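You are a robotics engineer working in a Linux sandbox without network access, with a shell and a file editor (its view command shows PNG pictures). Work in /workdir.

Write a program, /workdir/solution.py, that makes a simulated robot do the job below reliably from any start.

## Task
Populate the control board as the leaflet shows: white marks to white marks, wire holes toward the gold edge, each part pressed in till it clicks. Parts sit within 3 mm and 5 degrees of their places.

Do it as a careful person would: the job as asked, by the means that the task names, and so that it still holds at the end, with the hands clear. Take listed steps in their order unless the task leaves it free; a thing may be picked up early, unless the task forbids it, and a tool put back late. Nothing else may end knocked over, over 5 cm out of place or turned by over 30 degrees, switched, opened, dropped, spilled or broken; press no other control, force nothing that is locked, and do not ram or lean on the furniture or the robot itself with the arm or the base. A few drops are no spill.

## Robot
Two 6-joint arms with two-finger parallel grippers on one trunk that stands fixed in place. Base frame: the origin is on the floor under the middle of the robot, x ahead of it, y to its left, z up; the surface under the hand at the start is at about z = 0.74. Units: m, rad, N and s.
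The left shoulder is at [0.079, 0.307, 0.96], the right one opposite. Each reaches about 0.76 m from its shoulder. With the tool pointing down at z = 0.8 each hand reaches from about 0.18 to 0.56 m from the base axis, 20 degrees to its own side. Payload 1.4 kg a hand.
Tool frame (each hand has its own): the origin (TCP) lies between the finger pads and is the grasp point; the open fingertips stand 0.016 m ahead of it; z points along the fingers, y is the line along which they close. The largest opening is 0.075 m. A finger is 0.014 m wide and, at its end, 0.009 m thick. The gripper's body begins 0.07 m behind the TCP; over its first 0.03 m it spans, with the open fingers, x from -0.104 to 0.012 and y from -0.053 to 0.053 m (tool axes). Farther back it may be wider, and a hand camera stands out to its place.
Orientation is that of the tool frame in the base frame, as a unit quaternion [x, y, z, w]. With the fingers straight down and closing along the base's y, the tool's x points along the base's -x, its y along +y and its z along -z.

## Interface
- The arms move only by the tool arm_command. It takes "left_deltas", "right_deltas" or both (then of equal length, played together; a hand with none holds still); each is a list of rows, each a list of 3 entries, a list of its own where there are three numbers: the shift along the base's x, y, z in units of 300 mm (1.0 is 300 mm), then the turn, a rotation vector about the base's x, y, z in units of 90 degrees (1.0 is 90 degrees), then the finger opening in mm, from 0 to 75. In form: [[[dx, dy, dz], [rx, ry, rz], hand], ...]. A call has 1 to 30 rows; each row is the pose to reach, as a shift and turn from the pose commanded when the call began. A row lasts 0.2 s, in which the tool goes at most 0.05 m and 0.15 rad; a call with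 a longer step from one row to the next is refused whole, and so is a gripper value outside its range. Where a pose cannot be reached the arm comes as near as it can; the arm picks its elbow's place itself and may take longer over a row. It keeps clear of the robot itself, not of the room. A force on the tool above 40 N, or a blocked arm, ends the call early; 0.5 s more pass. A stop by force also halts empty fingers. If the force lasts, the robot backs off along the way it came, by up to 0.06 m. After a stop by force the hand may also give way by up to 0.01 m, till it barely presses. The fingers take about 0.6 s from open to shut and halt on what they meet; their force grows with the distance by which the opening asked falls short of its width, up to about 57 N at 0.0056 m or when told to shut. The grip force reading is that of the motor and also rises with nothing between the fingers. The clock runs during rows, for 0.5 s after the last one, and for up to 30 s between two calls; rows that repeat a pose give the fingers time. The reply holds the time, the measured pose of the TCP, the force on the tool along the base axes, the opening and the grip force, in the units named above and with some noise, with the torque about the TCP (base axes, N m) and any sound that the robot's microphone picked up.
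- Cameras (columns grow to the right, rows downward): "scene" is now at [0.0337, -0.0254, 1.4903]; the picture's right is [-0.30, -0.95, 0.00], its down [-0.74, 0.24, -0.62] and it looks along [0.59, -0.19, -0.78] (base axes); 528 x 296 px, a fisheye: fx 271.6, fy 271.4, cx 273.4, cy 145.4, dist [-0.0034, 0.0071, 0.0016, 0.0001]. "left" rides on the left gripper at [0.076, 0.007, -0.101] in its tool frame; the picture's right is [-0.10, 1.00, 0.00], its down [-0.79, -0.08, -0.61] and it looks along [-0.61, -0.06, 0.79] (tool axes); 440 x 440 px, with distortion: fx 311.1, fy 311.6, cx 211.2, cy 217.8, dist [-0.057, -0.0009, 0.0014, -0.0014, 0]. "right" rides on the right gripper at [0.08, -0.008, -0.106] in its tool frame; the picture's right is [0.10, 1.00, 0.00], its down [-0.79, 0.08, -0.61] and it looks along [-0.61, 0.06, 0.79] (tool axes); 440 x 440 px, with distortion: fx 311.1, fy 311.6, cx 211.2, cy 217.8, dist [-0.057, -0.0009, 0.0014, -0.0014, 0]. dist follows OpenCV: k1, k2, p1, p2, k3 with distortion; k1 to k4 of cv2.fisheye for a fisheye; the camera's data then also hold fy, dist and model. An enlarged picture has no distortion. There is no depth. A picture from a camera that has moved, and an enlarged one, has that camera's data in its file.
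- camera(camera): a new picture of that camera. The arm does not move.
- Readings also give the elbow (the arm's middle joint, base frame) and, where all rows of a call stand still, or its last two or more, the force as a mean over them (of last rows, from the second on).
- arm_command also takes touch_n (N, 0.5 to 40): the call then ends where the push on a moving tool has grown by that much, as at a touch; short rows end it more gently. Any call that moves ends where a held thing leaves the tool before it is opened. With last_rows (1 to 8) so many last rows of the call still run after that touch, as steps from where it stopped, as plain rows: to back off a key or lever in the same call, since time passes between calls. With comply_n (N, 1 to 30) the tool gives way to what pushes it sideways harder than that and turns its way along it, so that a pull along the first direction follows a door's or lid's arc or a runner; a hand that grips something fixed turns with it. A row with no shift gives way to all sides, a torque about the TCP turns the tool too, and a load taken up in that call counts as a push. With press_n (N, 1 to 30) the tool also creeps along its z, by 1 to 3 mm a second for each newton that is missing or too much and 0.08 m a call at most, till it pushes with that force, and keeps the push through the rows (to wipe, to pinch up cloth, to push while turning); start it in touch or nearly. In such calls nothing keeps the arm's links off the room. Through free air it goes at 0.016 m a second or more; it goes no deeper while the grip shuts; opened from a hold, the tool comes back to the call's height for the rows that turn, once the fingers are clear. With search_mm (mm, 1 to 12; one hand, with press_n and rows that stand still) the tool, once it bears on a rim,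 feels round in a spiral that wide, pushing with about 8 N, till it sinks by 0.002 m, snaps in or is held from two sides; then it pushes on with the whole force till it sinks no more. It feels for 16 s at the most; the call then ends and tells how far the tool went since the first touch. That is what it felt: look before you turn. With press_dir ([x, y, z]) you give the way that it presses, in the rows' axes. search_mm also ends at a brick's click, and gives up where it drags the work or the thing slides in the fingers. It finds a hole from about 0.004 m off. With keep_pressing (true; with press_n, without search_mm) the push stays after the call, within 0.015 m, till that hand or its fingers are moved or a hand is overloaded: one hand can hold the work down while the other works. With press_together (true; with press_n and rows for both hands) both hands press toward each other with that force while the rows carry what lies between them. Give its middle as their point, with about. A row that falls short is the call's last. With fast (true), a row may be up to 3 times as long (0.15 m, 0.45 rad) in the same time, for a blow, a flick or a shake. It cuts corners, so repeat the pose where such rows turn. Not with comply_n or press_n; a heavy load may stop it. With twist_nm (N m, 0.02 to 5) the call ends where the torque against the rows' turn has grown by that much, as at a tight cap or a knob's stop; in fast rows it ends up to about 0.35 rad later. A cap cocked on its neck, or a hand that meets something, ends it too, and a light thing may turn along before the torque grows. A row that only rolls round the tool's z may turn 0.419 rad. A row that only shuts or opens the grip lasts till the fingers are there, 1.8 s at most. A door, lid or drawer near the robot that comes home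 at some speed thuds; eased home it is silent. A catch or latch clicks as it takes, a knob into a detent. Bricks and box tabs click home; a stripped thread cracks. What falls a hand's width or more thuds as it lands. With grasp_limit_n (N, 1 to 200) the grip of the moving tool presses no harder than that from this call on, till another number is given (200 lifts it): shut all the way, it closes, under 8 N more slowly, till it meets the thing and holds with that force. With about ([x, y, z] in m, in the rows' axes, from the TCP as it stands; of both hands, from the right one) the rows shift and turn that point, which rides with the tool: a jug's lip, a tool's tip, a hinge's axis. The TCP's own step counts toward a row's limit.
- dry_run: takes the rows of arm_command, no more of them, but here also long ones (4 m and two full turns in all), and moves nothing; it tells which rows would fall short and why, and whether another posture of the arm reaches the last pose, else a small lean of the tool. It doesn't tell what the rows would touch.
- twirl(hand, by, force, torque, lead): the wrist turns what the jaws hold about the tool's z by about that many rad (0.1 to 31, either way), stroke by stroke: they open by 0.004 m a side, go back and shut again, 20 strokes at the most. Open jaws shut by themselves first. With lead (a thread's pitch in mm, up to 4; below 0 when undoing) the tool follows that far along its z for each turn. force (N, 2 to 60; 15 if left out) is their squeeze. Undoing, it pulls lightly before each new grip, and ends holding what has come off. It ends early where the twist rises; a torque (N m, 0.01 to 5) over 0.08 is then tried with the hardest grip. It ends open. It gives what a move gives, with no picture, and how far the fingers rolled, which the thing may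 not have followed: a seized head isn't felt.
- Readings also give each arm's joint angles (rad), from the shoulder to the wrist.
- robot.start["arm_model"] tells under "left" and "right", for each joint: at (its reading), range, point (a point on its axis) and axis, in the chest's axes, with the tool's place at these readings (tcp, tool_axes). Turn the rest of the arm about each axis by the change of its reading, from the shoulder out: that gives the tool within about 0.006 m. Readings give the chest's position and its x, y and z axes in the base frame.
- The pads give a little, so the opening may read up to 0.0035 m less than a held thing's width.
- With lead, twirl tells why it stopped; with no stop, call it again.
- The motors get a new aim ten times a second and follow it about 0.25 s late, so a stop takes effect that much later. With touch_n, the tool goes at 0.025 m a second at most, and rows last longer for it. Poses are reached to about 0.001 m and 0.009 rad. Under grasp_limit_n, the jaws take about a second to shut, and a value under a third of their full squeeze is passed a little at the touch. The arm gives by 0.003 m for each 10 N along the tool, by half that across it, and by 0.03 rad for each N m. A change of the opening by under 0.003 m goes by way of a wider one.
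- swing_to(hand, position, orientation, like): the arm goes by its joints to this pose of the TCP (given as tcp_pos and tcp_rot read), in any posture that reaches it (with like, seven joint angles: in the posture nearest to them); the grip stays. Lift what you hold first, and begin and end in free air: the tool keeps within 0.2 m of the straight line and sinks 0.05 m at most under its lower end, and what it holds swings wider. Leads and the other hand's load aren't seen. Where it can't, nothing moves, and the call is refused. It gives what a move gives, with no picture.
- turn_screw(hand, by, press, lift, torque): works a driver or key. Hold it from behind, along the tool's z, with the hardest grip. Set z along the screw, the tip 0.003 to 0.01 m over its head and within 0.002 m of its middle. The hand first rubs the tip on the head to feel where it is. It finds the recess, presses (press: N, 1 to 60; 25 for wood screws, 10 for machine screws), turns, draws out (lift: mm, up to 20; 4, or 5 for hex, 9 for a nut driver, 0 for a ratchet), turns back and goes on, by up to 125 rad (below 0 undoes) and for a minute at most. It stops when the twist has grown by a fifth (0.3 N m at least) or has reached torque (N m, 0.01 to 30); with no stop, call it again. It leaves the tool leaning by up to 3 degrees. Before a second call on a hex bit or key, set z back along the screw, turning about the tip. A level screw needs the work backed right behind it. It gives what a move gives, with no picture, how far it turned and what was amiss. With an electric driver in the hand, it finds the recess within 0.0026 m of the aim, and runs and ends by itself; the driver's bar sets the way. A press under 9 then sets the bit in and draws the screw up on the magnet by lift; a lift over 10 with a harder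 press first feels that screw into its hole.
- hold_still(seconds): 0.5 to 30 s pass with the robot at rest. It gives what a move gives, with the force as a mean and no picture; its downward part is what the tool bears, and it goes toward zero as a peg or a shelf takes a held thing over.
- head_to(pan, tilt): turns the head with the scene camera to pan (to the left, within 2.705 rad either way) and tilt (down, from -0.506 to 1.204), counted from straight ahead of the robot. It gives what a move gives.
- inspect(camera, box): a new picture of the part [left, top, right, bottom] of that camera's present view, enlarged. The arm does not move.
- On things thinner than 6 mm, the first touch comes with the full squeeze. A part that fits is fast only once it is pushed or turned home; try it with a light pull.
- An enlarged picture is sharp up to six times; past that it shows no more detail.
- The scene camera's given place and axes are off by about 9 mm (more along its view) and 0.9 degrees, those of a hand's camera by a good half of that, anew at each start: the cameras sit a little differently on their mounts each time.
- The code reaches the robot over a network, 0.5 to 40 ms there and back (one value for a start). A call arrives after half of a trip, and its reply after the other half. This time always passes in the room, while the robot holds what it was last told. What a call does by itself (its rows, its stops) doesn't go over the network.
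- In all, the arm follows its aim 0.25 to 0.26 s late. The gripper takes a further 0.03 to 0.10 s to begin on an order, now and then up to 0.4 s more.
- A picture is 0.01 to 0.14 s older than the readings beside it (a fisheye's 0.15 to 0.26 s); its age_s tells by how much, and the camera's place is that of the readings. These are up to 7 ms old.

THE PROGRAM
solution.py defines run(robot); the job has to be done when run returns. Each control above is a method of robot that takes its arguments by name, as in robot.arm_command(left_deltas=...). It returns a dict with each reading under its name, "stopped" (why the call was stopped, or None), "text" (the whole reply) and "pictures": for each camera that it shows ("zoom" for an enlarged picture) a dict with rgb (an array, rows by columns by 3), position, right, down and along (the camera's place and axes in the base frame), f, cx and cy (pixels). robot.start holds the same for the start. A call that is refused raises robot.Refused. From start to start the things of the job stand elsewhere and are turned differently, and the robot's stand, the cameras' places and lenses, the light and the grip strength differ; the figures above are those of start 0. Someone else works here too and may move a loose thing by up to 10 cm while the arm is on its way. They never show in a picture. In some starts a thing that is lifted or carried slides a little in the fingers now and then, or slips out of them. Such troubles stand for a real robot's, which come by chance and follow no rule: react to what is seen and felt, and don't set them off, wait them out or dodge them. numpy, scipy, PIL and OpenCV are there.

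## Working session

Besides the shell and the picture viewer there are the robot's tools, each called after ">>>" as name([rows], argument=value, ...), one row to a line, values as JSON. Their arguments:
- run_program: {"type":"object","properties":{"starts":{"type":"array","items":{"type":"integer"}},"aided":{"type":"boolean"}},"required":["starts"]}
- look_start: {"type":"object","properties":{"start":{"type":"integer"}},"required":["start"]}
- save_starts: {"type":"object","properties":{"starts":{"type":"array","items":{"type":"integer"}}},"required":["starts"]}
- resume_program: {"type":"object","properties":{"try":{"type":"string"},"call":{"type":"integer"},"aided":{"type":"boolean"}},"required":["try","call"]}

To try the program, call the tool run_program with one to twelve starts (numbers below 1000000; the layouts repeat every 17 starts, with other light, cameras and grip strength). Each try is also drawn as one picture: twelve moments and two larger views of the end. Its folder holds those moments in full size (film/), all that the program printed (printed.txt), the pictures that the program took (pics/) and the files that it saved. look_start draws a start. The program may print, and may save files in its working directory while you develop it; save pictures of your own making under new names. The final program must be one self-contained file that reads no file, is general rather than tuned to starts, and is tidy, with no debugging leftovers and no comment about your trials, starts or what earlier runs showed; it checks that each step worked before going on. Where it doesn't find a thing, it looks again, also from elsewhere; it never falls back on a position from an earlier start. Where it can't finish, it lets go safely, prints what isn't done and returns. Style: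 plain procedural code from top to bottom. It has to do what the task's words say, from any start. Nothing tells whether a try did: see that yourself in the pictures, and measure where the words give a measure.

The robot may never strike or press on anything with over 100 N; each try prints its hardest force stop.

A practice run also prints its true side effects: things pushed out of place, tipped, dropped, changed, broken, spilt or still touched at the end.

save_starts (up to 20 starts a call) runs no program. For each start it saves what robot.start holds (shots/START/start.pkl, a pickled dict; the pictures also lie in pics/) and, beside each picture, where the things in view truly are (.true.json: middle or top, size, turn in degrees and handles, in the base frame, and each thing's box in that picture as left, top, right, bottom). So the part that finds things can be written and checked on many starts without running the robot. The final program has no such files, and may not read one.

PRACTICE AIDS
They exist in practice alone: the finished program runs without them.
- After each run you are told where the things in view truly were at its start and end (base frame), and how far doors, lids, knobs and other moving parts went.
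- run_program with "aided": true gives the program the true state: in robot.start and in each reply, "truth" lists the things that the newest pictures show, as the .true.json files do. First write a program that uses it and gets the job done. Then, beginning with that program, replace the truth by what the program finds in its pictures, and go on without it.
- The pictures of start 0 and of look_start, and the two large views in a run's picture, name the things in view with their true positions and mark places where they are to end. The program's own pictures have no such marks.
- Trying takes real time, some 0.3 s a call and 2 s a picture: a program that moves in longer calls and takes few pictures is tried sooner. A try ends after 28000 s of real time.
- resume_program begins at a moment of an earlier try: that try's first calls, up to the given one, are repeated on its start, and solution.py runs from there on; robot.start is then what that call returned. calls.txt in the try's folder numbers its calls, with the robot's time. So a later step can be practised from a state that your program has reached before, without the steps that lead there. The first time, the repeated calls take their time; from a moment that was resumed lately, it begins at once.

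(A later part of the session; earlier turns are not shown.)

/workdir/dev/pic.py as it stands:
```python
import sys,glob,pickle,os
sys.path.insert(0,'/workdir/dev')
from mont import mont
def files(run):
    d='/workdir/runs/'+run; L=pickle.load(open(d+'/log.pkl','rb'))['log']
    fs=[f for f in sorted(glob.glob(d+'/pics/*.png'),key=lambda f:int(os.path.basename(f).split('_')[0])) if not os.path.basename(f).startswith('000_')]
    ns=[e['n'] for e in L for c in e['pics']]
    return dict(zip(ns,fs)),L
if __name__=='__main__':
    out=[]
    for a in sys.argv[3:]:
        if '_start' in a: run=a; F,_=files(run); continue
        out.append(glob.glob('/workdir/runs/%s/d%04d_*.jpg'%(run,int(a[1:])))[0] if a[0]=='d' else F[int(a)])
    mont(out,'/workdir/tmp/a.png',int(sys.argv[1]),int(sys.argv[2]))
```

```bash
cd /workdir && cat src/00_head.py src/10_kin.py src/20_board.py src/25_job.py
```

```text
"""Populate the control board in the order of its leaflet.

All places are given in the board's frame: the origin is the middle of the board's top face, z points up and
the gold edge lies toward -x. Lengths are in m, unless a table says mm.
"""
import functools
import itertools

import cv2
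import numpy as np
from scipy.spatial import ConvexHull, cKDTree
from scipy.spatial.transform import Rotation

S = {}  # all that is known about the robot and the bench
SIDE = {"left": 1, "right": -1}
OTHER = {"left": "right", "right": "left"}
TABLE = -0.016
X, Y, Z = np.eye(3)


# ---------------------------------------------------------------- poses (4 x 4 matrices)

def rot(v):
    return cv2.Rodrigues(np.asarray(v, float))[0]


def rotvec(R):
    return Rotation.from_matrix(R).as_rotvec()


def pose(p=(0, 0, 0), R=np.eye(3)):
    T = np.eye(4)
    T[:3, :3], T[:3, 3] = R, p
    return T


def turn(axis, degrees):
    return pose(R=rot(np.radians(degrees) * axis))


def inv(T):
    return pose(-T[:3, :3].T @ T[:3, 3], T[:3, :3].T)


def apply(T, points):
    return np.asarray(points) @ T[:3, :3].T + T[:3, 3]


def nudge(T, d):
    """T turned about its own origin by d[:3] and shifted by d[3:]."""
    return pose(T[:3, 3] + d[3:], rot(d[:3]) @ T[:3, :3])


def gap(A, B):
    """The nudge that takes A to B."""
    return np.r_[rotvec(B[:3, :3] @ A[:3, :3].T), B[:3, 3] - A[:3, 3]]


def raised(T, height):
    return pose([0, 0, height]) @ T


def norm(v):
    return np.linalg.norm(v, axis=-1)


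# ---------------------------------------------------------------- the arms' geometry

LOW = np.array([-2.583, -1.536, 0.035, -1.536, 0.035, -2.059])
HIGH = np.array([3.019, 2.059, 3.054, 1.536, 3.107, 2.059])
DOWN = turn(Y, 180)
CHEST = 0.96 * Z


def forward(hand, q):
    """The tool's pose in the robot's base frame, and each joint's axis and a point on it."""
    s = SIDE[hand]
    links = [([0.06, 0.3 * s, 0.96], -s * Z, 0), ([0.02, 0, 0], Y, 0), ([0, 0, 0.264], Y, np.pi / 2),
             ([0.245, 0, 0.06], Y, np.pi / 2), ([0, 0, -0.074], s * X, np.pi / 2), ([0, 0, 0], s * Z, 0)]
    T, axes, points = np.eye(4), [], []
    for (offset, axis, zero), angle in zip(links, q):
        T = T @ pose(offset, rot(axis * (angle - zero)))
        axes.append(T[:3, :3] @ axis)
        points.append(T[:3, 3])
    return T @ DOWN @ pose([0.044, 0, 0.1663]), np.array(axes), np.array(points)


def backward(hand, T):
    """Joint angles for tool poses (..., 4, 4) in the base frame; NaN where they are out of reach."""
    s = SIDE[hand]
    x, z = T[..., :3, 0], T[..., :3, 2]
    w = T[..., :3, 3] - 0.1663 * z - 0.044 * x - [0.06, 0.3 * s, 0.96]
    a = np.arctan2(w[..., 1], w[..., 0])
    out = np.stack([np.cos(a), np.sin(a), 0 * a], -1)
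    side = np.stack([-np.sin(a), np.cos(a), 0 * a], -1)
    b = np.arctan2(-(z * out).sum(-1), -z[..., 2])
    c = np.arcsin(np.clip((z * side).sum(-1), -1, 1))
    ahead = out * np.cos(b)[..., None] - Z * np.sin(b)[..., None]
    d = np.arctan2((T[..., :3, 1] * ahead).sum(-1) * -1, -(x * ahead).sum(-1))
    r = np.hypot(w[..., 0], w[..., 1]) - 0.02 + 0.074 * np.sin(b)
    h = w[..., 2] + 0.074 * np.cos(b)
    upper, fore = 0.264, np.hypot(0.245, 0.06)
    k = (r * r + h * h - upper ** 2 - fore ** 2) / (2 * upper * fore)
    bend = np.arccos(np.where(np.abs(k) < 1, k, np.nan))
    shoulder = np.arctan2(r, h) - np.arctan2(fore * np.sin(bend), upper + fore * np.cos(bend))
    elbow = bend + np.arctan2(0.06, 0.245)
    return np.stack([-s * a, shoulder, elbow, np.pi + b - shoulder - elbow, np.pi / 2 + s * c, s * d], -1)


def sag(q):
    """How far the wrist's joints give under the gripper's weight."""
    return np.sin(q[..., 1:4].sum(-1, keepdims=True)) * [0, 0, 0, 0.017, 0, 0] + np.cos(q) * [0, 0, 0, 0, 0.008, 0]


def tool_at(hand, q):
    """Where the tool truly is when the motors read q."""
    arm = S[hand]
    return arm["base"] @ forward(hand, q + arm["offsets"] + sag(q))[0]


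def joints_for(hand, T):
    """What the motors read when the tool truly is at T."""
    arm = S[hand]
    q = backward(hand, inv(arm["base"]) @ T) - arm["offsets"]
    return q - sag(q - sag(q))


def as_read(hand, T):
    """The pose that the robot reads when the tool truly is at T."""
    return forward(hand, joints_for(hand, T))[0]


def room(hand, T):
    """How far (rad) the joints stay from their ends and the arm from its full stretch; below 0 out of reach."""
    q = joints_for(hand, T)
    ends = np.minimum(q - LOW, HIGH - q).min(-1)
    return np.nan_to_num(np.minimum(ends, np.minimum(q[..., 2] - 0.4, 2.85 - q[..., 2]) / 2), nan=-1)


def joints(hand):
    return np.delete(S["now"][hand + "_joint angles"], 2)


def tool(hand):
    return tool_at(hand, joints(hand))


def read_pose(hand):
    now = S["now"]
    return pose(now[hand + "_tcp_pos"], Rotation.from_quat(now[hand + "_tcp_rot"]).as_matrix())


# ---------------------------------------------------------------- pictures, and the board as a landmark

# The vias of the board's print (x, y in 0.01 mm).
VIAS = np.array([pair.split(",") + [0] for pair in """
    -7768,10765 -7418,-10113 -7418,-9695 -6028,-4310 -5968,-3039 -5935,1274 -5768,-6045 -5694,-4068 -4808,-9690
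    -4655,8392 -4654,1550 -4622,9641 -4562,-2937 -4531,-5935 -4396,1433 -4201,-842 -4096,5133 -3950,5840 -3917,10003
    -3843,5374 -3694,1724 -3550,-5538 -3507,11184 -3482,4342 -3452,10090 -3446,-4371 -3364,9203 -3320,5605
    -3300,6673 -3243,414 -3229,8021 -3160,2882 -3032,11067 -2957,-1977 -2811,9733 -2798,-3548 -2787,9953 -2727,-2181
    -2712,-336 -2701,4981 -2699,10251 -2686,146 -2669,-1680 -2596,-769 -2593,3265 -2539,-6591 -2413,2721 -2376,-2533
    -2362,-3471 -2340,-147 -2317,-3787 -2311,-1833 -2275,-9514 -2268,5416 -2220,-4103 -2217,-2922 -2152,1854
    -2017,9473 -1986,-7086 -1984,-6570 -1924,-6460 -1903,-3622 -1891,673 -1869,3004 -1783,6910 -1680,-4722
    -1644,-2699 -1618,2380 -1495,-6701 -1479,894 -1445,1337 -1440,-4947 -1312,2628 -1269,3032 -1244,204 -1184,-5110
    -1059,11274 -988,10922 -870,-6423 -435,2606 -151,1605 190,1939 223,-6590 1104,3526 1282,-9787 1334,-9553
    1348,-4892 1415,69 1418,1462 1469,-9764 1476,11372 1494,-9518 1558,695 1664,11081 1831,8825 2143,6114 2154,-6376
    2156,-616 2174,-5818 2220,4870 2359,744 2636,4347 2809,-1357 2966,-2510 2969,5822 2987,946 3037,-6989 3058,-4939
    3229,-2458 3380,9650 3557,9876 3569,-517 3610,-1462 3758,-5136 3789,5341 3821,4331 3827,-6317 3885,3099
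    3891,9492 4035,6886 4148,-899 4334,-1647 4412,-1402 4471,1081 4613,11179 4627,8272 4690,8416 4754,7204 5127,7398
    5360,-1284 5455,3699 5534,2733 5708,2649 5938,8307 6848,-2098 7115,7547
    """.split()], float) * 1e-5
VIA_TREE = cKDTree(VIAS)


def given_pose(picture):
    return pose(picture["position"], np.array([picture["right"], picture["down"], picture["along"]]).T)


def project(view, points):
    d = apply(inv(view["T"]), points)
    return d[..., :2] / d[..., 2:] * view["f"] + view["c"]


def on_plane(view, pixels, height):
    rays = np.c_[(pixels - view["c"]) / view["f"], np.ones(len(pixels))] @ view["T"][:3, :3].T
    eye = view["T"][:3, 3]
    return eye + rays * (height - eye[2]) / rays[:, 2:]


def pixel_slopes(view, points, pivot):
    """How the pixels of points move (n, 2, 6) when the points are nudged about the pivot."""
    d = apply(inv(view["T"]), points)
    A = np.zeros((len(d), 2, 3))
    A[:, 0, 0] = A[:, 1, 1] = 1 / d[:, 2]
    A[:, :, 2] = -d[:, :2] / d[:, 2:] ** 2
    A = view["f"] * A @ view["T"][:3, :3].T
    return np.concatenate([np.cross((points - pivot)[:, None], A), A], 2)


def top_view(view, corner, size, step, height):
    """The picture as seen from straight above; the row grows toward -x and the column toward -y."""
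    K = np.array([[view["f"], 0, view["c"][0]], [0, view["f"], view["c"][1]], [0, 0, 1]])
    grid = np.c_[-step * Y, -step * X, np.r_[corner, height] - view["T"][:3, 3]]
    shape = round(size[1] / step), round(size[0] / step)
    return cv2.warpPerspective(view["rgb"], K @ view["T"][:3, :3].T @ grid, shape,
                               flags=cv2.INTER_CUBIC | cv2.WARP_INVERSE_MAP)


def bright_dots(view):
    """The pixels of small bright dots on green ground, the clearest first."""
    step, corner = 0.00025, np.array([0.1, 0.14])
    top = top_view(view, corner, 2 * corner, step, 0).astype(np.float32)
    red, green, blue = cv2.split(top)
    soft = cv2.GaussianBlur(red, (0, 0), 2.4)
    xx, yy, xy = (cv2.Sobel(soft, -1, *order) for order in ((2, 0), (0, 2), (1, 1)))
    peak = -(xx + yy) / 2 - np.hypot((xx - yy) / 2, xy)
    ground = cv2.blur(np.float32((green > 1.06 * red + 3) & (green > 1.06 * blue)), (21, 21)) > 0.55
    i, j = np.nonzero(((peak == cv2.dilate(peak, np.ones((5, 5)))) & (peak > 2.3) & ground)[1:-1, 1:-1])
    best = np.argsort(-peak[i + 1, j + 1])[:220]
    i, j = i[best] + 1, j[best] + 1
    fine = [(a - b) / (2 * (a + b - 2 * peak[i, j]) - 1e-9)
            for a, b in ((peak[i - 1, j], peak[i + 1, j]), (peak[i, j - 1], peak[i, j + 1]))]
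    return project(view, np.c_[corner - step * np.c_[i + fine[0], j + fine[1]], 0 * i])


def fit_vias(view, pixels, pairs, prior, doubt, tolerances):
    """Move the view's camera till its dots lie on vias; gives the view, its covariance and the matches' count."""
    view, weight = dict(view), np.linalg.inv(doubt)
    for tolerance in tolerances:
        if pairs is None:
            distance, index = VIA_TREE.query(on_plane(view, pixels, 0), distance_upper_bound=tolerance)
            pairs = VIAS[index[distance < 1]], pixels[distance < 1]
        (points, seen), pairs = pairs, None
        for _ in range(3):
            miss = project(view, points) - seen
            J = -pixel_slopes(view, points, view["T"][:3, 3]).reshape(-1, 6)
            w = np.repeat(1 / (0.3 ** 2 + 0.3 * (miss ** 2).sum(1)), 2)
            H = J.T @ (J * w[:, None]) + weight
            view["T"] = nudge(view["T"], -np.linalg.solve(H, J.T @ (w * miss.ravel()) + weight @ gap(prior, view["T"])))
    return view, np.linalg.inv(H), int((norm(miss) < 0.7).sum())


def register(view, doubt, reach):
    """Find the camera's pose from the vias in its picture, which may lie up to reach from where they are expected.

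    Gives the corrected view and its covariance, or None.
    """
    pixels = bright_dots(view)
    dots, guesses = on_plane(view, pixels, 0), []
    for dot in dots[:30]:
        near = norm(dots - dot) < 0.03
        anchors = VIAS[norm(VIAS - dot) < reach]
        if near.sum() < 5 or not len(anchors):
            continue
        for degrees in (-6, -3, 0, 3, 6) if reach > 0.01 else (0,):
            for scale in (0.93, 1, 1.07) if reach > 0.01 else (1,):
                pattern = scale * apply(turn(Z, degrees), dots[near] - dot)
                distance, index = VIA_TREE.query(anchors[:, None] + pattern, distance_upper_bound=0.0015)
                score = np.exp(-(distance / 0.001) ** 2).sum(1)
                k = score.argmax()
                guesses.append((score[k], (VIAS[index[k][distance[k] < 1]], pixels[near][distance[k] < 1])))
    fits = [fit_vias(view, pixels, pairs, view["T"], doubt, (0, 0.0015, 0.001, 0.0006))
            for _, pairs in sorted(guesses, key=lambda guess: -guess[0])[:8]]
    if not fits:
        return None
    best = max(fits, key=lambda fit: fit[2])[0]
    best, cover, count = fit_vias(best, bright_dots(best), None, view["T"], doubt, (0.0007, 0.0005))
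    return (best, cover) if count >= (20 if reach > 0.01 else 10) else None


def spread(radians, metres):
    return np.diag(np.repeat([radians, metres], 3) ** 2)



def at(x, y, z):
    return pose(np.array([x, y, z]) / 1000)


SOCKETS = {"U1": ("U1", at(0, 68, 0)), "U2": ("U2", at(0, -22, 0)),
           "C1": ("C", at(-52, 88, 0)), "C2": ("C", at(-52, 24, 0)), "C3": ("C", at(-52, -40, 0)),
           "K1": ("K", at(58, 100, 0)), "K2": ("K", at(58, 54, 0)), "K3": ("K", at(58, 8, 0)), "K4": ("K", at(58, -38, 0)),
           "10 A": ("F", at(-12, -99, 0)), "20 A": ("F", at(-39, -99, 0)), "3 A": ("F", at(-66, -99, 0)),
           "J4": ("J4", at(26, -96, 0)), "J6": ("J6", at(66, -96, 0)),
           "left pin": ("pin", at(0, 110, 0)), "right pin": ("pin", at(0, 26, 0))}

# The leaflet's steps: the part, its socket, and its pose in that socket.
LYING = at(0, 23, 11) @ turn(X, 90)
JOB = [("long chip", "U1", at(0, 0, 0.5)), ("short chip", "U2", at(0, 0, 0.5)),
       ("capacitor", "C1", LYING), ("capacitor", "C2", LYING), ("capacitor", "C3", LYING),
       ("black relay", "K1", at(0, 0, 1.5)), ("orange relay", "K2", at(0, 0, 1.5)),
       ("orange relay", "K3", at(0, 0, 1.5)), ("black relay", "K4", at(0, 0, 1.5)),
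       ("red fuse", "10 A", at(0, 0, 1)), ("yellow fuse", "20 A", at(0, 0, 1)), ("purple fuse", "3 A", at(0, 0, 1)),
       ("grey plug", "J4", at(0, 0, 0.5)), ("green plug", "J6", at(0, 0, 0.5)),
       ("spacer", "left pin", at(0, 0, 0)), ("spacer", "right pin", at(0, 0, 0)),
       ("display", "right pin", at(0, 42, 21.8))]

# The faces that each kind of part can rest on (see resting), the usual one first.
RESTS = {"chip": (0, 5, 1, 2), "capacitor": (0, 3, 5), "relay": (0, 1, 3, 5), "fuse": (1, 3, 5),
         "plug": (0, 1, 2, 3, 4, 5), "spacer": (0, 3), "display": (0, 5)}
# The least turn about its z (degrees) after which a part looks the same.
SYMMETRY = {"relay": 180, "fuse": 180, "display": 180, "capacitor": 1, "spacer": 1}
ROUND = ("capacitor", "spacer")


def kind(name):
    return name.split()[-1]
```

```bash
cd /workdir && python3 dev/pic.py 2 600 040_start82 d266 d283 && cat src/26_find.py src/28_survey.py
```

```text
# ---------------------------------------------------------------- finding a part in a picture

# Each paint's limits of lightness, of red against green and of blue against both: logarithms, with the table at 0.
PAINTS = {"black": ((-3, -0.62), (-0.5, 0.1), (-0.2, 0.15)), "white": ((-0.45, 1), (0.02, 0.09), (-0.02, 0.14)),
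          "grey": ((-0.8, 0.3), (0, 0.05), (0.02, 0.09)), "metal": ((-0.6, 1), (-0.08, 0.1), (-0.1, 0.15)),
          "orange": ((-1.3, 0.3), (0.38, 0.72), (-1.4, -0.45)), "red": ((-1.4, 0.2), (0.55, 1.4), (-0.7, -0.15)),
          "yellow": ((-1.1, 0.4), (0.05, 0.28), (-1.6, -0.55)), "purple": ((-1.3, 0.3), (0.2, 0.65), (0.25, 0.7)),
          "green": ((-1.3, 0.3), (-0.8, -0.3), (-0.2, 0.05)), "blue": ((-1.7, 0), (-0.5, -0.1), (0.4, 1.3)),
          "lime": ((-0.6, 0.3), (-0.12, 0), (-0.6, -0.3))}
LAYERS = {paint: 8 + i for i, paint in enumerate([*PAINTS, "mark"])}
GRAIN = 0.0006


def tones_of(rgb):
    """Lightness and two hues of each pixel."""
    return np.log(cv2.GaussianBlur(np.float32(rgb), (0, 0), 0.7) + 12) @ np.float32([[1, 3, -1.5], [1, -3, -1.5], [1, 0, 3]]) / 3


def table_tones(rgb):
    """The table's tones, in a picture that shows much of it."""
    plain = tones_of(rgb)[::3, ::3].reshape(-1, 3)
    middle, width = np.array([5, -0.04, -0.16]), np.array([1, 0.12, 0.2])
    for shrink in (1, 0.6, 0.3):
        near = (abs(plain - middle) < shrink * width).all(1)
        middle = np.median(plain[near], 0) if near.sum() > 30 else middle
    return np.float32(middle)


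def painted(tones, paint):
    """How well (0 to 1) each pixel agrees with the paint."""
    low, high = np.float32(PAINTS[paint]).T
    beyond = tones - np.minimum(np.maximum(tones, low), high)
    return np.exp(beyond * beyond @ np.float32(-0.5 / np.array([0.12, 0.03, 0.04]) ** 2))


def cut_out(view, point, radius):
    """The view round a point at a fixed scale, with a stack of maps: edges in eight directions, paints, bright marks."""
    depth = apply(inv(view["T"]), point)[2]
    k, size = depth / view["f"] / GRAIN, 2 * int(radius / GRAIN)
    shift = size / 2 - k * project(view, point)
    sharp = cv2.GaussianBlur(view["rgb"], (0, 0), max(0.1, 0.4 / k - 0.3))
    rgb = cv2.warpAffine(sharp, np.c_[k * np.eye(2), shift], (size, size), borderMode=cv2.BORDER_REPLICATE)
    patch = {"rgb": rgb, "f": k * view["f"], "c": k * view["c"] + shift, "T": view["T"]}
    dx, dy = (cv2.Sobel(softened(patch, 1), -1, *order, scale=0.25) for order in ((1, 0), (0, 1)))
    power = [(dx * np.cos(a) + dy * np.sin(a)) ** 2 @ np.ones(3, np.float32) for a in np.float32(np.arange(8) * np.pi / 8)]
    maps = [cv2.dilate(np.maximum(power[i] - power[i - 4], 0) / (power[i] + 30), np.ones((3, 3))) for i in range(8)]
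    tones = tones_of(rgb) - (view["table"] if "table" in view else table_tones(rgb))
    marks = np.minimum(cv2.morphologyEx(tones[..., 0], cv2.MORPH_TOPHAT, np.ones((17, 17))) / 0.6, 1)
    patch["maps"] = np.array([*(cv2.GaussianBlur(edge, (0, 0), 0.8) for edge in maps), *(painted(tones, paint) for paint in PAINTS), marks])
    return patch


def main_paint(body):
    if "main" not in body:
        paints, counts = np.unique(body["paints"][body["paints"] != "any"], return_counts=True)
        body["main"] = paints[counts.argmax()]
    return body["main"]


def likeness(patch, body, T, shifts):
    """How well (up to 1) the patch shows the body at T, for each of some shifts in pixels."""
    points, normals, _ = outline(patch, body, T, 160)
    ray = apply(inv(T), patch["T"][:3, 3]) - body["middle"]
    seen = np.flatnonzero((body["faces"][:, 1] @ ray > 0.2 * norm(ray)) & (body["paints"] != "any"))
    seen = seen[::1 + len(seen) // 200]
    seen = seen[in_sight(patch, body, T, apply(T, body["faces"][seen, 0]))]
    if len(points) < 12 or len(seen) < 6:
        return np.zeros(len(shifts))
    layers = np.round(np.arctan2(normals[:, 1], normals[:, 0]) * 8 / np.pi) % 8
    terms = [(project(patch, points), layers, np.full(len(points), 0.5 / len(points)))]
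    paints, which, counts = np.unique(body["paints"][seen], return_inverse=True, return_counts=True)
    layers = np.array([LAYERS[paint] for paint in paints])
    shares = counts ** body["by area"]
    weights = 0.5 * shares / shares.sum() / counts
    terms.append((project(patch, apply(T, body["faces"][seen, 0])), layers[which], weights[which]))
    if main_paint(body) not in ("white", "grey"):
        rim = cv2.convexHull(np.float32(project(patch, apply(T, body["corners"]))))[:, 0]
        turns = np.linspace(0, 1, 32, endpoint=False)
        lengths = np.cumsum(norm(rim - np.roll(rim, 1, 0)))
        rim = np.stack([np.interp(turns, lengths / lengths[-1], column, period=1) for column in rim.T], 1)
        outward = (np.roll(rim, -1, 0) - np.roll(rim, 1, 0))[:, ::-1] * [1, -1]
        terms.append((rim + 5 * outward / norm(outward)[:, None], np.full(32, LAYERS[main_paint(body)]), np.full(32, -0.3 / 32)))
    (pixels, layers, weights), size = map(np.concatenate, zip(*terms)), len(patch["rgb"])
    index = np.int32(np.round(pixels) @ [1, size] + layers * size * size)
    return np.float32(weights) @ patch["maps"].take(index[:, None] + np.int32(shifts @ [1, size]), mode="clip")


def resting(name, face):
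    """The pose of a part that rests with one of six faces on z = 0, its middle over the origin."""
    R = turn(*[(X, 0), (Y, 90), (Y, -90), (X, 90), (X, -90), (X, 180)][face])
    corners = apply(R, SHAPES[name]["corners"])
    return pose(-np.r_[apply(R, SHAPES[name]["middle"])[:2], corners[:, 2].min()]) @ R


def locate(view, name, point, reach, poses, doubt):
    """Look for a part within reach of the line of sight to a point; poses gives its ways to lie, the height included.

    Gives the likeness (up to 1) and the pose of the best fit.
    """
    body = SHAPES[name]
    patch = cut_out(view, point, reach + body["radius"] + 0.008)
    steps = np.arange(-int(reach / GRAIN / 2), int(reach / GRAIN / 2) + 1) * 2
    shifts, middle, guesses = np.stack(np.meshgrid(steps, steps), -1).reshape(-1, 2), project(patch, point), []
    for T in poses:
        own = apply(T, body["middle"])
        scores = likeness(patch, body, pose(on_plane(patch, middle[None], own[2])[0] - own) @ T, shifts)
        guesses.append((scores.max(), pose(on_plane(patch, middle + shifts[[scores.argmax()]], own[2])[0] - own) @ T))
    guesses.sort(key=lambda guess: -guess[0])
    if guesses[0][0] < 0.5:
        return guesses[0]
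    tried, fits, patch["screens"] = [], [], view.get("screens", [])
    for score, T in guesses:
        if len(tried) < 3 + len(poses) // 150 and score > guesses[0][0] - 0.08 and all(norm(gap(T, other)[:3]) > 0.3 for other in tried):
            tried.append(T)
            T = fit_shape(patch, body, T, doubt, (2, 1))[0]
            T, _, edges = fit_shape(view, body, T, doubt, (2, 1) if view["f"] > 1.5 * patch["f"] else (1,))
            fits.append((0.7 * likeness(patch, body, T, np.zeros((1, 2), int))[0] + 0.3 * edges, T))
    return max(fits, key=lambda fit: fit[0])


# ---------------------------------------------------------------- surveying the bench

FLAT = np.diag([0.002, 0.002, 0.1, 0.003, 0.003, 0.0003]) ** 2
ASKEW = spread(0.2, 0.004)


def ways_to_lie(name, faces, floor):
    return [raised(turn(Z, yaw) @ resting(name, face), floor) for face in faces
            for yaw in np.arange(0, SYMMETRY.get(kind(name), 360) if face in (0, 5) else 360, 7.5)]


def screens(things):
    return [(SHAPES[thing["name"]], thing["T"], thing.get("margin", 0)) for thing in things]


def find_leaflet(view):
    """The pose of the leaflet's stand, from the long edge at its foot where the picture turns brighter."""
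    corner, step = np.array([0.42, 0.44]), 0.002
    top = np.log(top_view(view, corner, (0.28, 0.88), step, TABLE).mean(2, dtype=np.float32) + 12)
    lit = cv2.blur(top, (1, 3))
    rise = np.clip(np.roll(lit, 3, 0) - np.roll(lit, -5, 0), 0, 0.2) * (np.roll(top, -8, 0) > 3)
    best = []
    for degrees in range(-24, 25):
        slant = cv2.getRotationMatrix2D((220, 70), degrees, 1)
        line = cv2.blur(cv2.warpAffine(rise, slant, rise.shape[::-1]), (210, 3))[10:-10]
        _, strength, _, (u, v) = cv2.minMaxLoc(line)
        best.append((strength, -degrees, corner - step * (cv2.invertAffineTransform(slant) @ [u, v + 10, 1])[::-1]))
    strength, degrees, middle = max(best, key=lambda line: line[0])
    return pose(np.r_[middle, 0]) @ turn(Z, degrees) if strength > 0.08 else None


def stitched(views):
    """One wide view from enlarged pictures that a camera took without moving."""
    f = max(view["f"] for view in views)
    corners = np.array([(np.array([[0, 0], view["rgb"].shape[1::-1]]) - view["c"]) * f / view["f"] for view in views])
    centre, size = -corners.min((0, 1)), np.ptp(corners, axis=(0, 1)).astype(int).tolist()
    total = 0
    for view in views:
        ramp = np.minimum(np.minimum(*np.ogrid[1:len(view["rgb"]) + 1, 1:len(view["rgb"]) + 1]), 40)
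        weight = np.float32(np.minimum(ramp, ramp[::-1, ::-1]) ** 2)[..., None]
        k = f / view["f"]
        total = total + cv2.warpAffine(np.dstack([view["rgb"] * weight, weight]), np.c_[k * np.eye(2), centre - k * view["c"]], size)
    rgb = cv2.convertScaleAbs(total[..., :3] / (total[..., 3:] + 1e-6))
    return {"rgb": rgb, "f": f, "c": centre, "T": views[0]["T"], "shown": total[..., 3] > 20}


def colours_of(view):
    """The view's tones against the table's, at half its size."""
    if "colours" not in view:
        small = cv2.blur(view["rgb"], (2, 2))[::2, ::2]
        view["colours"] = tones_of(small) - (view["table"] if "table" in view else table_tones(small))
    return view["colours"]


def spots_like(view, name, known, changed=None):
    """The points of the table where something of this thing's colours lies, apart from the known things.

    With a map of what has changed in the view, only that counts.
    """
    body, tones = SHAPES[name], colours_of(view)
    if "places" not in view:
        rows, columns = np.indices(tones.shape[:2]).reshape(2, -1)
        view["places"] = on_plane(view, 2 * np.c_[columns, rows], TABLE + 0.008).reshape(tones.shape)
    places = view["places"]
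    scale = np.median(norm(np.diff(places[len(places) // 2], axis=0)))
    free = (places[..., 0] > -0.155) & (places[..., 0] < 0.42) & (abs(places[..., 1] - 0.01) < 0.65)
    free = np.uint8(free & view["shown"][::2, ::2] if "shown" in view else free)
    for thing in known:
        for hull in SHAPES[thing["name"]]["hulls"] * (thing["name"] != name + " rack"):
            hull = apply(thing["T"], hull)
            if apply(inv(view["T"]), hull)[:, 2].min() > 0.02:
                cv2.fillConvexPoly(free, cv2.convexHull(np.int32(project(view, hull) / 2 + 0.5)), 0)
    free = cv2.erode(free, np.ones((5, 5) if changed is None else (3, 3)))
    closing = np.ones((2 * int(0.007 / scale) + 1,) * 2)
    if changed is not None:
        free *= changed
    if main_paint(body) in ("white", "grey"):
        edgy = cv2.morphologyEx(tones[..., 0], cv2.MORPH_GRADIENT, np.ones((3, 3))) > 0.1
        free = cv2.morphologyEx(np.uint8(edgy) * free, cv2.MORPH_CLOSE, closing)
    paints = ("blue", "lime", "black") if name == "display" else (main_paint(body),)
    widths = np.array([0.008, 0.04] if kind(name) == "rack" else [0.35 * body["radius"]] * 2) / scale
    mass = cv2.GaussianBlur(np.max([painted(tones, paint) for paint in paints], 0) * free, (0, 0), widths[1], sigmaY=widths[0])
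    peaks = (mass == cv2.dilate(mass, np.ones((15, 15)))) & (mass > 0.18)
    return places[peaks][np.argsort(-mass[peaks])][:14]


def middle_of(thing):
    return apply(thing["T"], SHAPES[thing["name"]]["middle"])


def floor_under(point):
    """The height at which a part stands at this point: in the capacitors' rack it is a little over the table."""
    for thing in S["fixed"]:
        if thing["name"] == "capacitor rack" and (abs(apply(inv(thing["T"]), point)[:2]) < [0.025, 0.075]).all():
            return TABLE + 0.004
    return TABLE


def grounded(view, name, T):
    """The pose T moved along the line of sight to the lowest place where the part isn't inside something known."""
    middle, points = apply(T, SHAPES[name]["middle"]), apply(T, SHAPES[name]["faces"][:, 0])
    points -= 0.003 * (points - middle) * [1, 1, 0] / norm(points - middle)[:, None]
    ray = view["T"][:3, 3] - middle
    shifts = np.arange(-0.04, 0.06, 0.0004)[:, None] * ray / ray[2]
    moved = points + shifts[:, None]
    return pose(shifts[((moved[..., 2] < height_under(moved, 0) - 0.0004).mean(1) < 0.015).argmax()]) @ T


def locate_fallen(view, name, point, faces):
    """Look for a part that may lie aslant, or on top of other things; gives the likeness and the pose."""
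    leans = [np.eye(4)] + [turn(axis, degrees) for axis in (X, Y) for degrees in (-25, 25)]
    score, T = locate(view, name, point, 0.018, [lean @ T for T in ways_to_lie(name, faces, 0.002) for lean in leans], ASKEW)
    return score, grounded(view, name, T)


def fallen_fits(view, name, loose):
    """The likenesses and poses of what may be this part, fallen onto the board or against something.

    In the head's view it must lie where something has changed. In others, only a vivid part can be told from the board.
    """
    body, fits, changed = SHAPES[name], [], None
    if "shown" in view:
        changed = cv2.medianBlur(np.uint8(norm((colours_of(view) - S["first colours"]) * [1, 2, 2]) > 0.13), 3)
    elif main_paint(body) in ("black", "white", "grey", "green"):
        return fits
    hiding = (*RESTS, "leaflet", "rack" * (main_paint(body) == "black"))
    for point in spots_like(view, name, [thing for thing in S["fixed"] if kind(thing["name"]) in hiding] + loose, changed)[:6]:
        score, T = locate_fallen(view, name, point, RESTS[kind(name)])
        pixels = np.int32(project(view, apply(T, body["faces"][:, 0])) / 2)
        share = 1 if changed is None else changed.take(pixels @ [1, changed.shape[1]], mode="clip").mean()
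        dbg("   fallen", name, score=score, share=share, at=apply(T, body["middle"]) * 1e3)
        fits.append((score - 0.05 - 0.6 * max(0, 0.8 - share), T))
    return fits


def covers(thing, point):
    """Whether the thing stands at the point or right beside it, as seen from above."""
    outlines = [cv2.convexHull(np.float32(apply(thing["T"], hull)[:, :2])) for hull in SHAPES[thing["name"]]["hulls"]]
    return any(cv2.pointPolygonTest(corners, point[:2].tolist(), True) > -0.002 for corners in outlines)


def misses_at(thing):
    """How often a hand has looked for such a thing in vain where this one seems to be."""
    return sum(other["name"] == thing["name"] and norm((middle_of(other) - middle_of(thing))[:2]) < 0.01 for other in S["misses"])


def survey(view, names, mistaken=()):
    """Find things of these names, as many of each as are listed, as far as the view shows them; but not the mistaken ones."""
    found, names, hands = [], list(names), view.get("fingers", [])
    view["screens"] = screens(S["fixed"] + hands)
    for usual, enough in ((True, 0.8), (False, 0.6)):
        fits, loose = [], S["loose"] + found + hands
        for name in set(names):
            for point in spots_like(view, name, S["fixed"] + loose):
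                if kind(name) == "rack":
                    fits.append((*locate(view, name, point, 0.03, [np.eye(4)], FLAT), name, False))
                    continue
                floor, faces = floor_under(point) if name == "capacitor" else TABLE, RESTS[kind(name)]
                for tried, handicap in ((faces[:1], 0), (faces[1:], 0.12))[:2 - usual]:
                    score, T = locate(view, name, point, 0.018, ways_to_lie(name, tried, floor), FLAT)
                    fits.append((score - handicap, T, name, False))
            if not usual and "heights" in S:
                fits += [(score, T, name, True) for score, T in fallen_fits(view, name, loose)]
        for score, T, name, fallen in sorted(fits, key=lambda fit: -fit[0]):
            thing = {"name": name, "T": T, "score": score, "fallen": fallen}
            middle = middle_of(thing)
            if (any(norm(middle - middle_of(other)) < 0.014 for other in found + [other for other in mistaken if other["name"] == name])
                    or any(covers(other, middle) for other in S["loose"] + found)):
                continue
            furniture = not fallen and any(covers(other, middle) for other in S["fixed"] if other["name"] != name + " rack")
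            if score - 0.15 * furniture - min(0.1 * misses_at(thing), 0.25) > enough - 0.15 * fallen and name in names:
                found.append(thing)
                names.remove(name)
    return found
```

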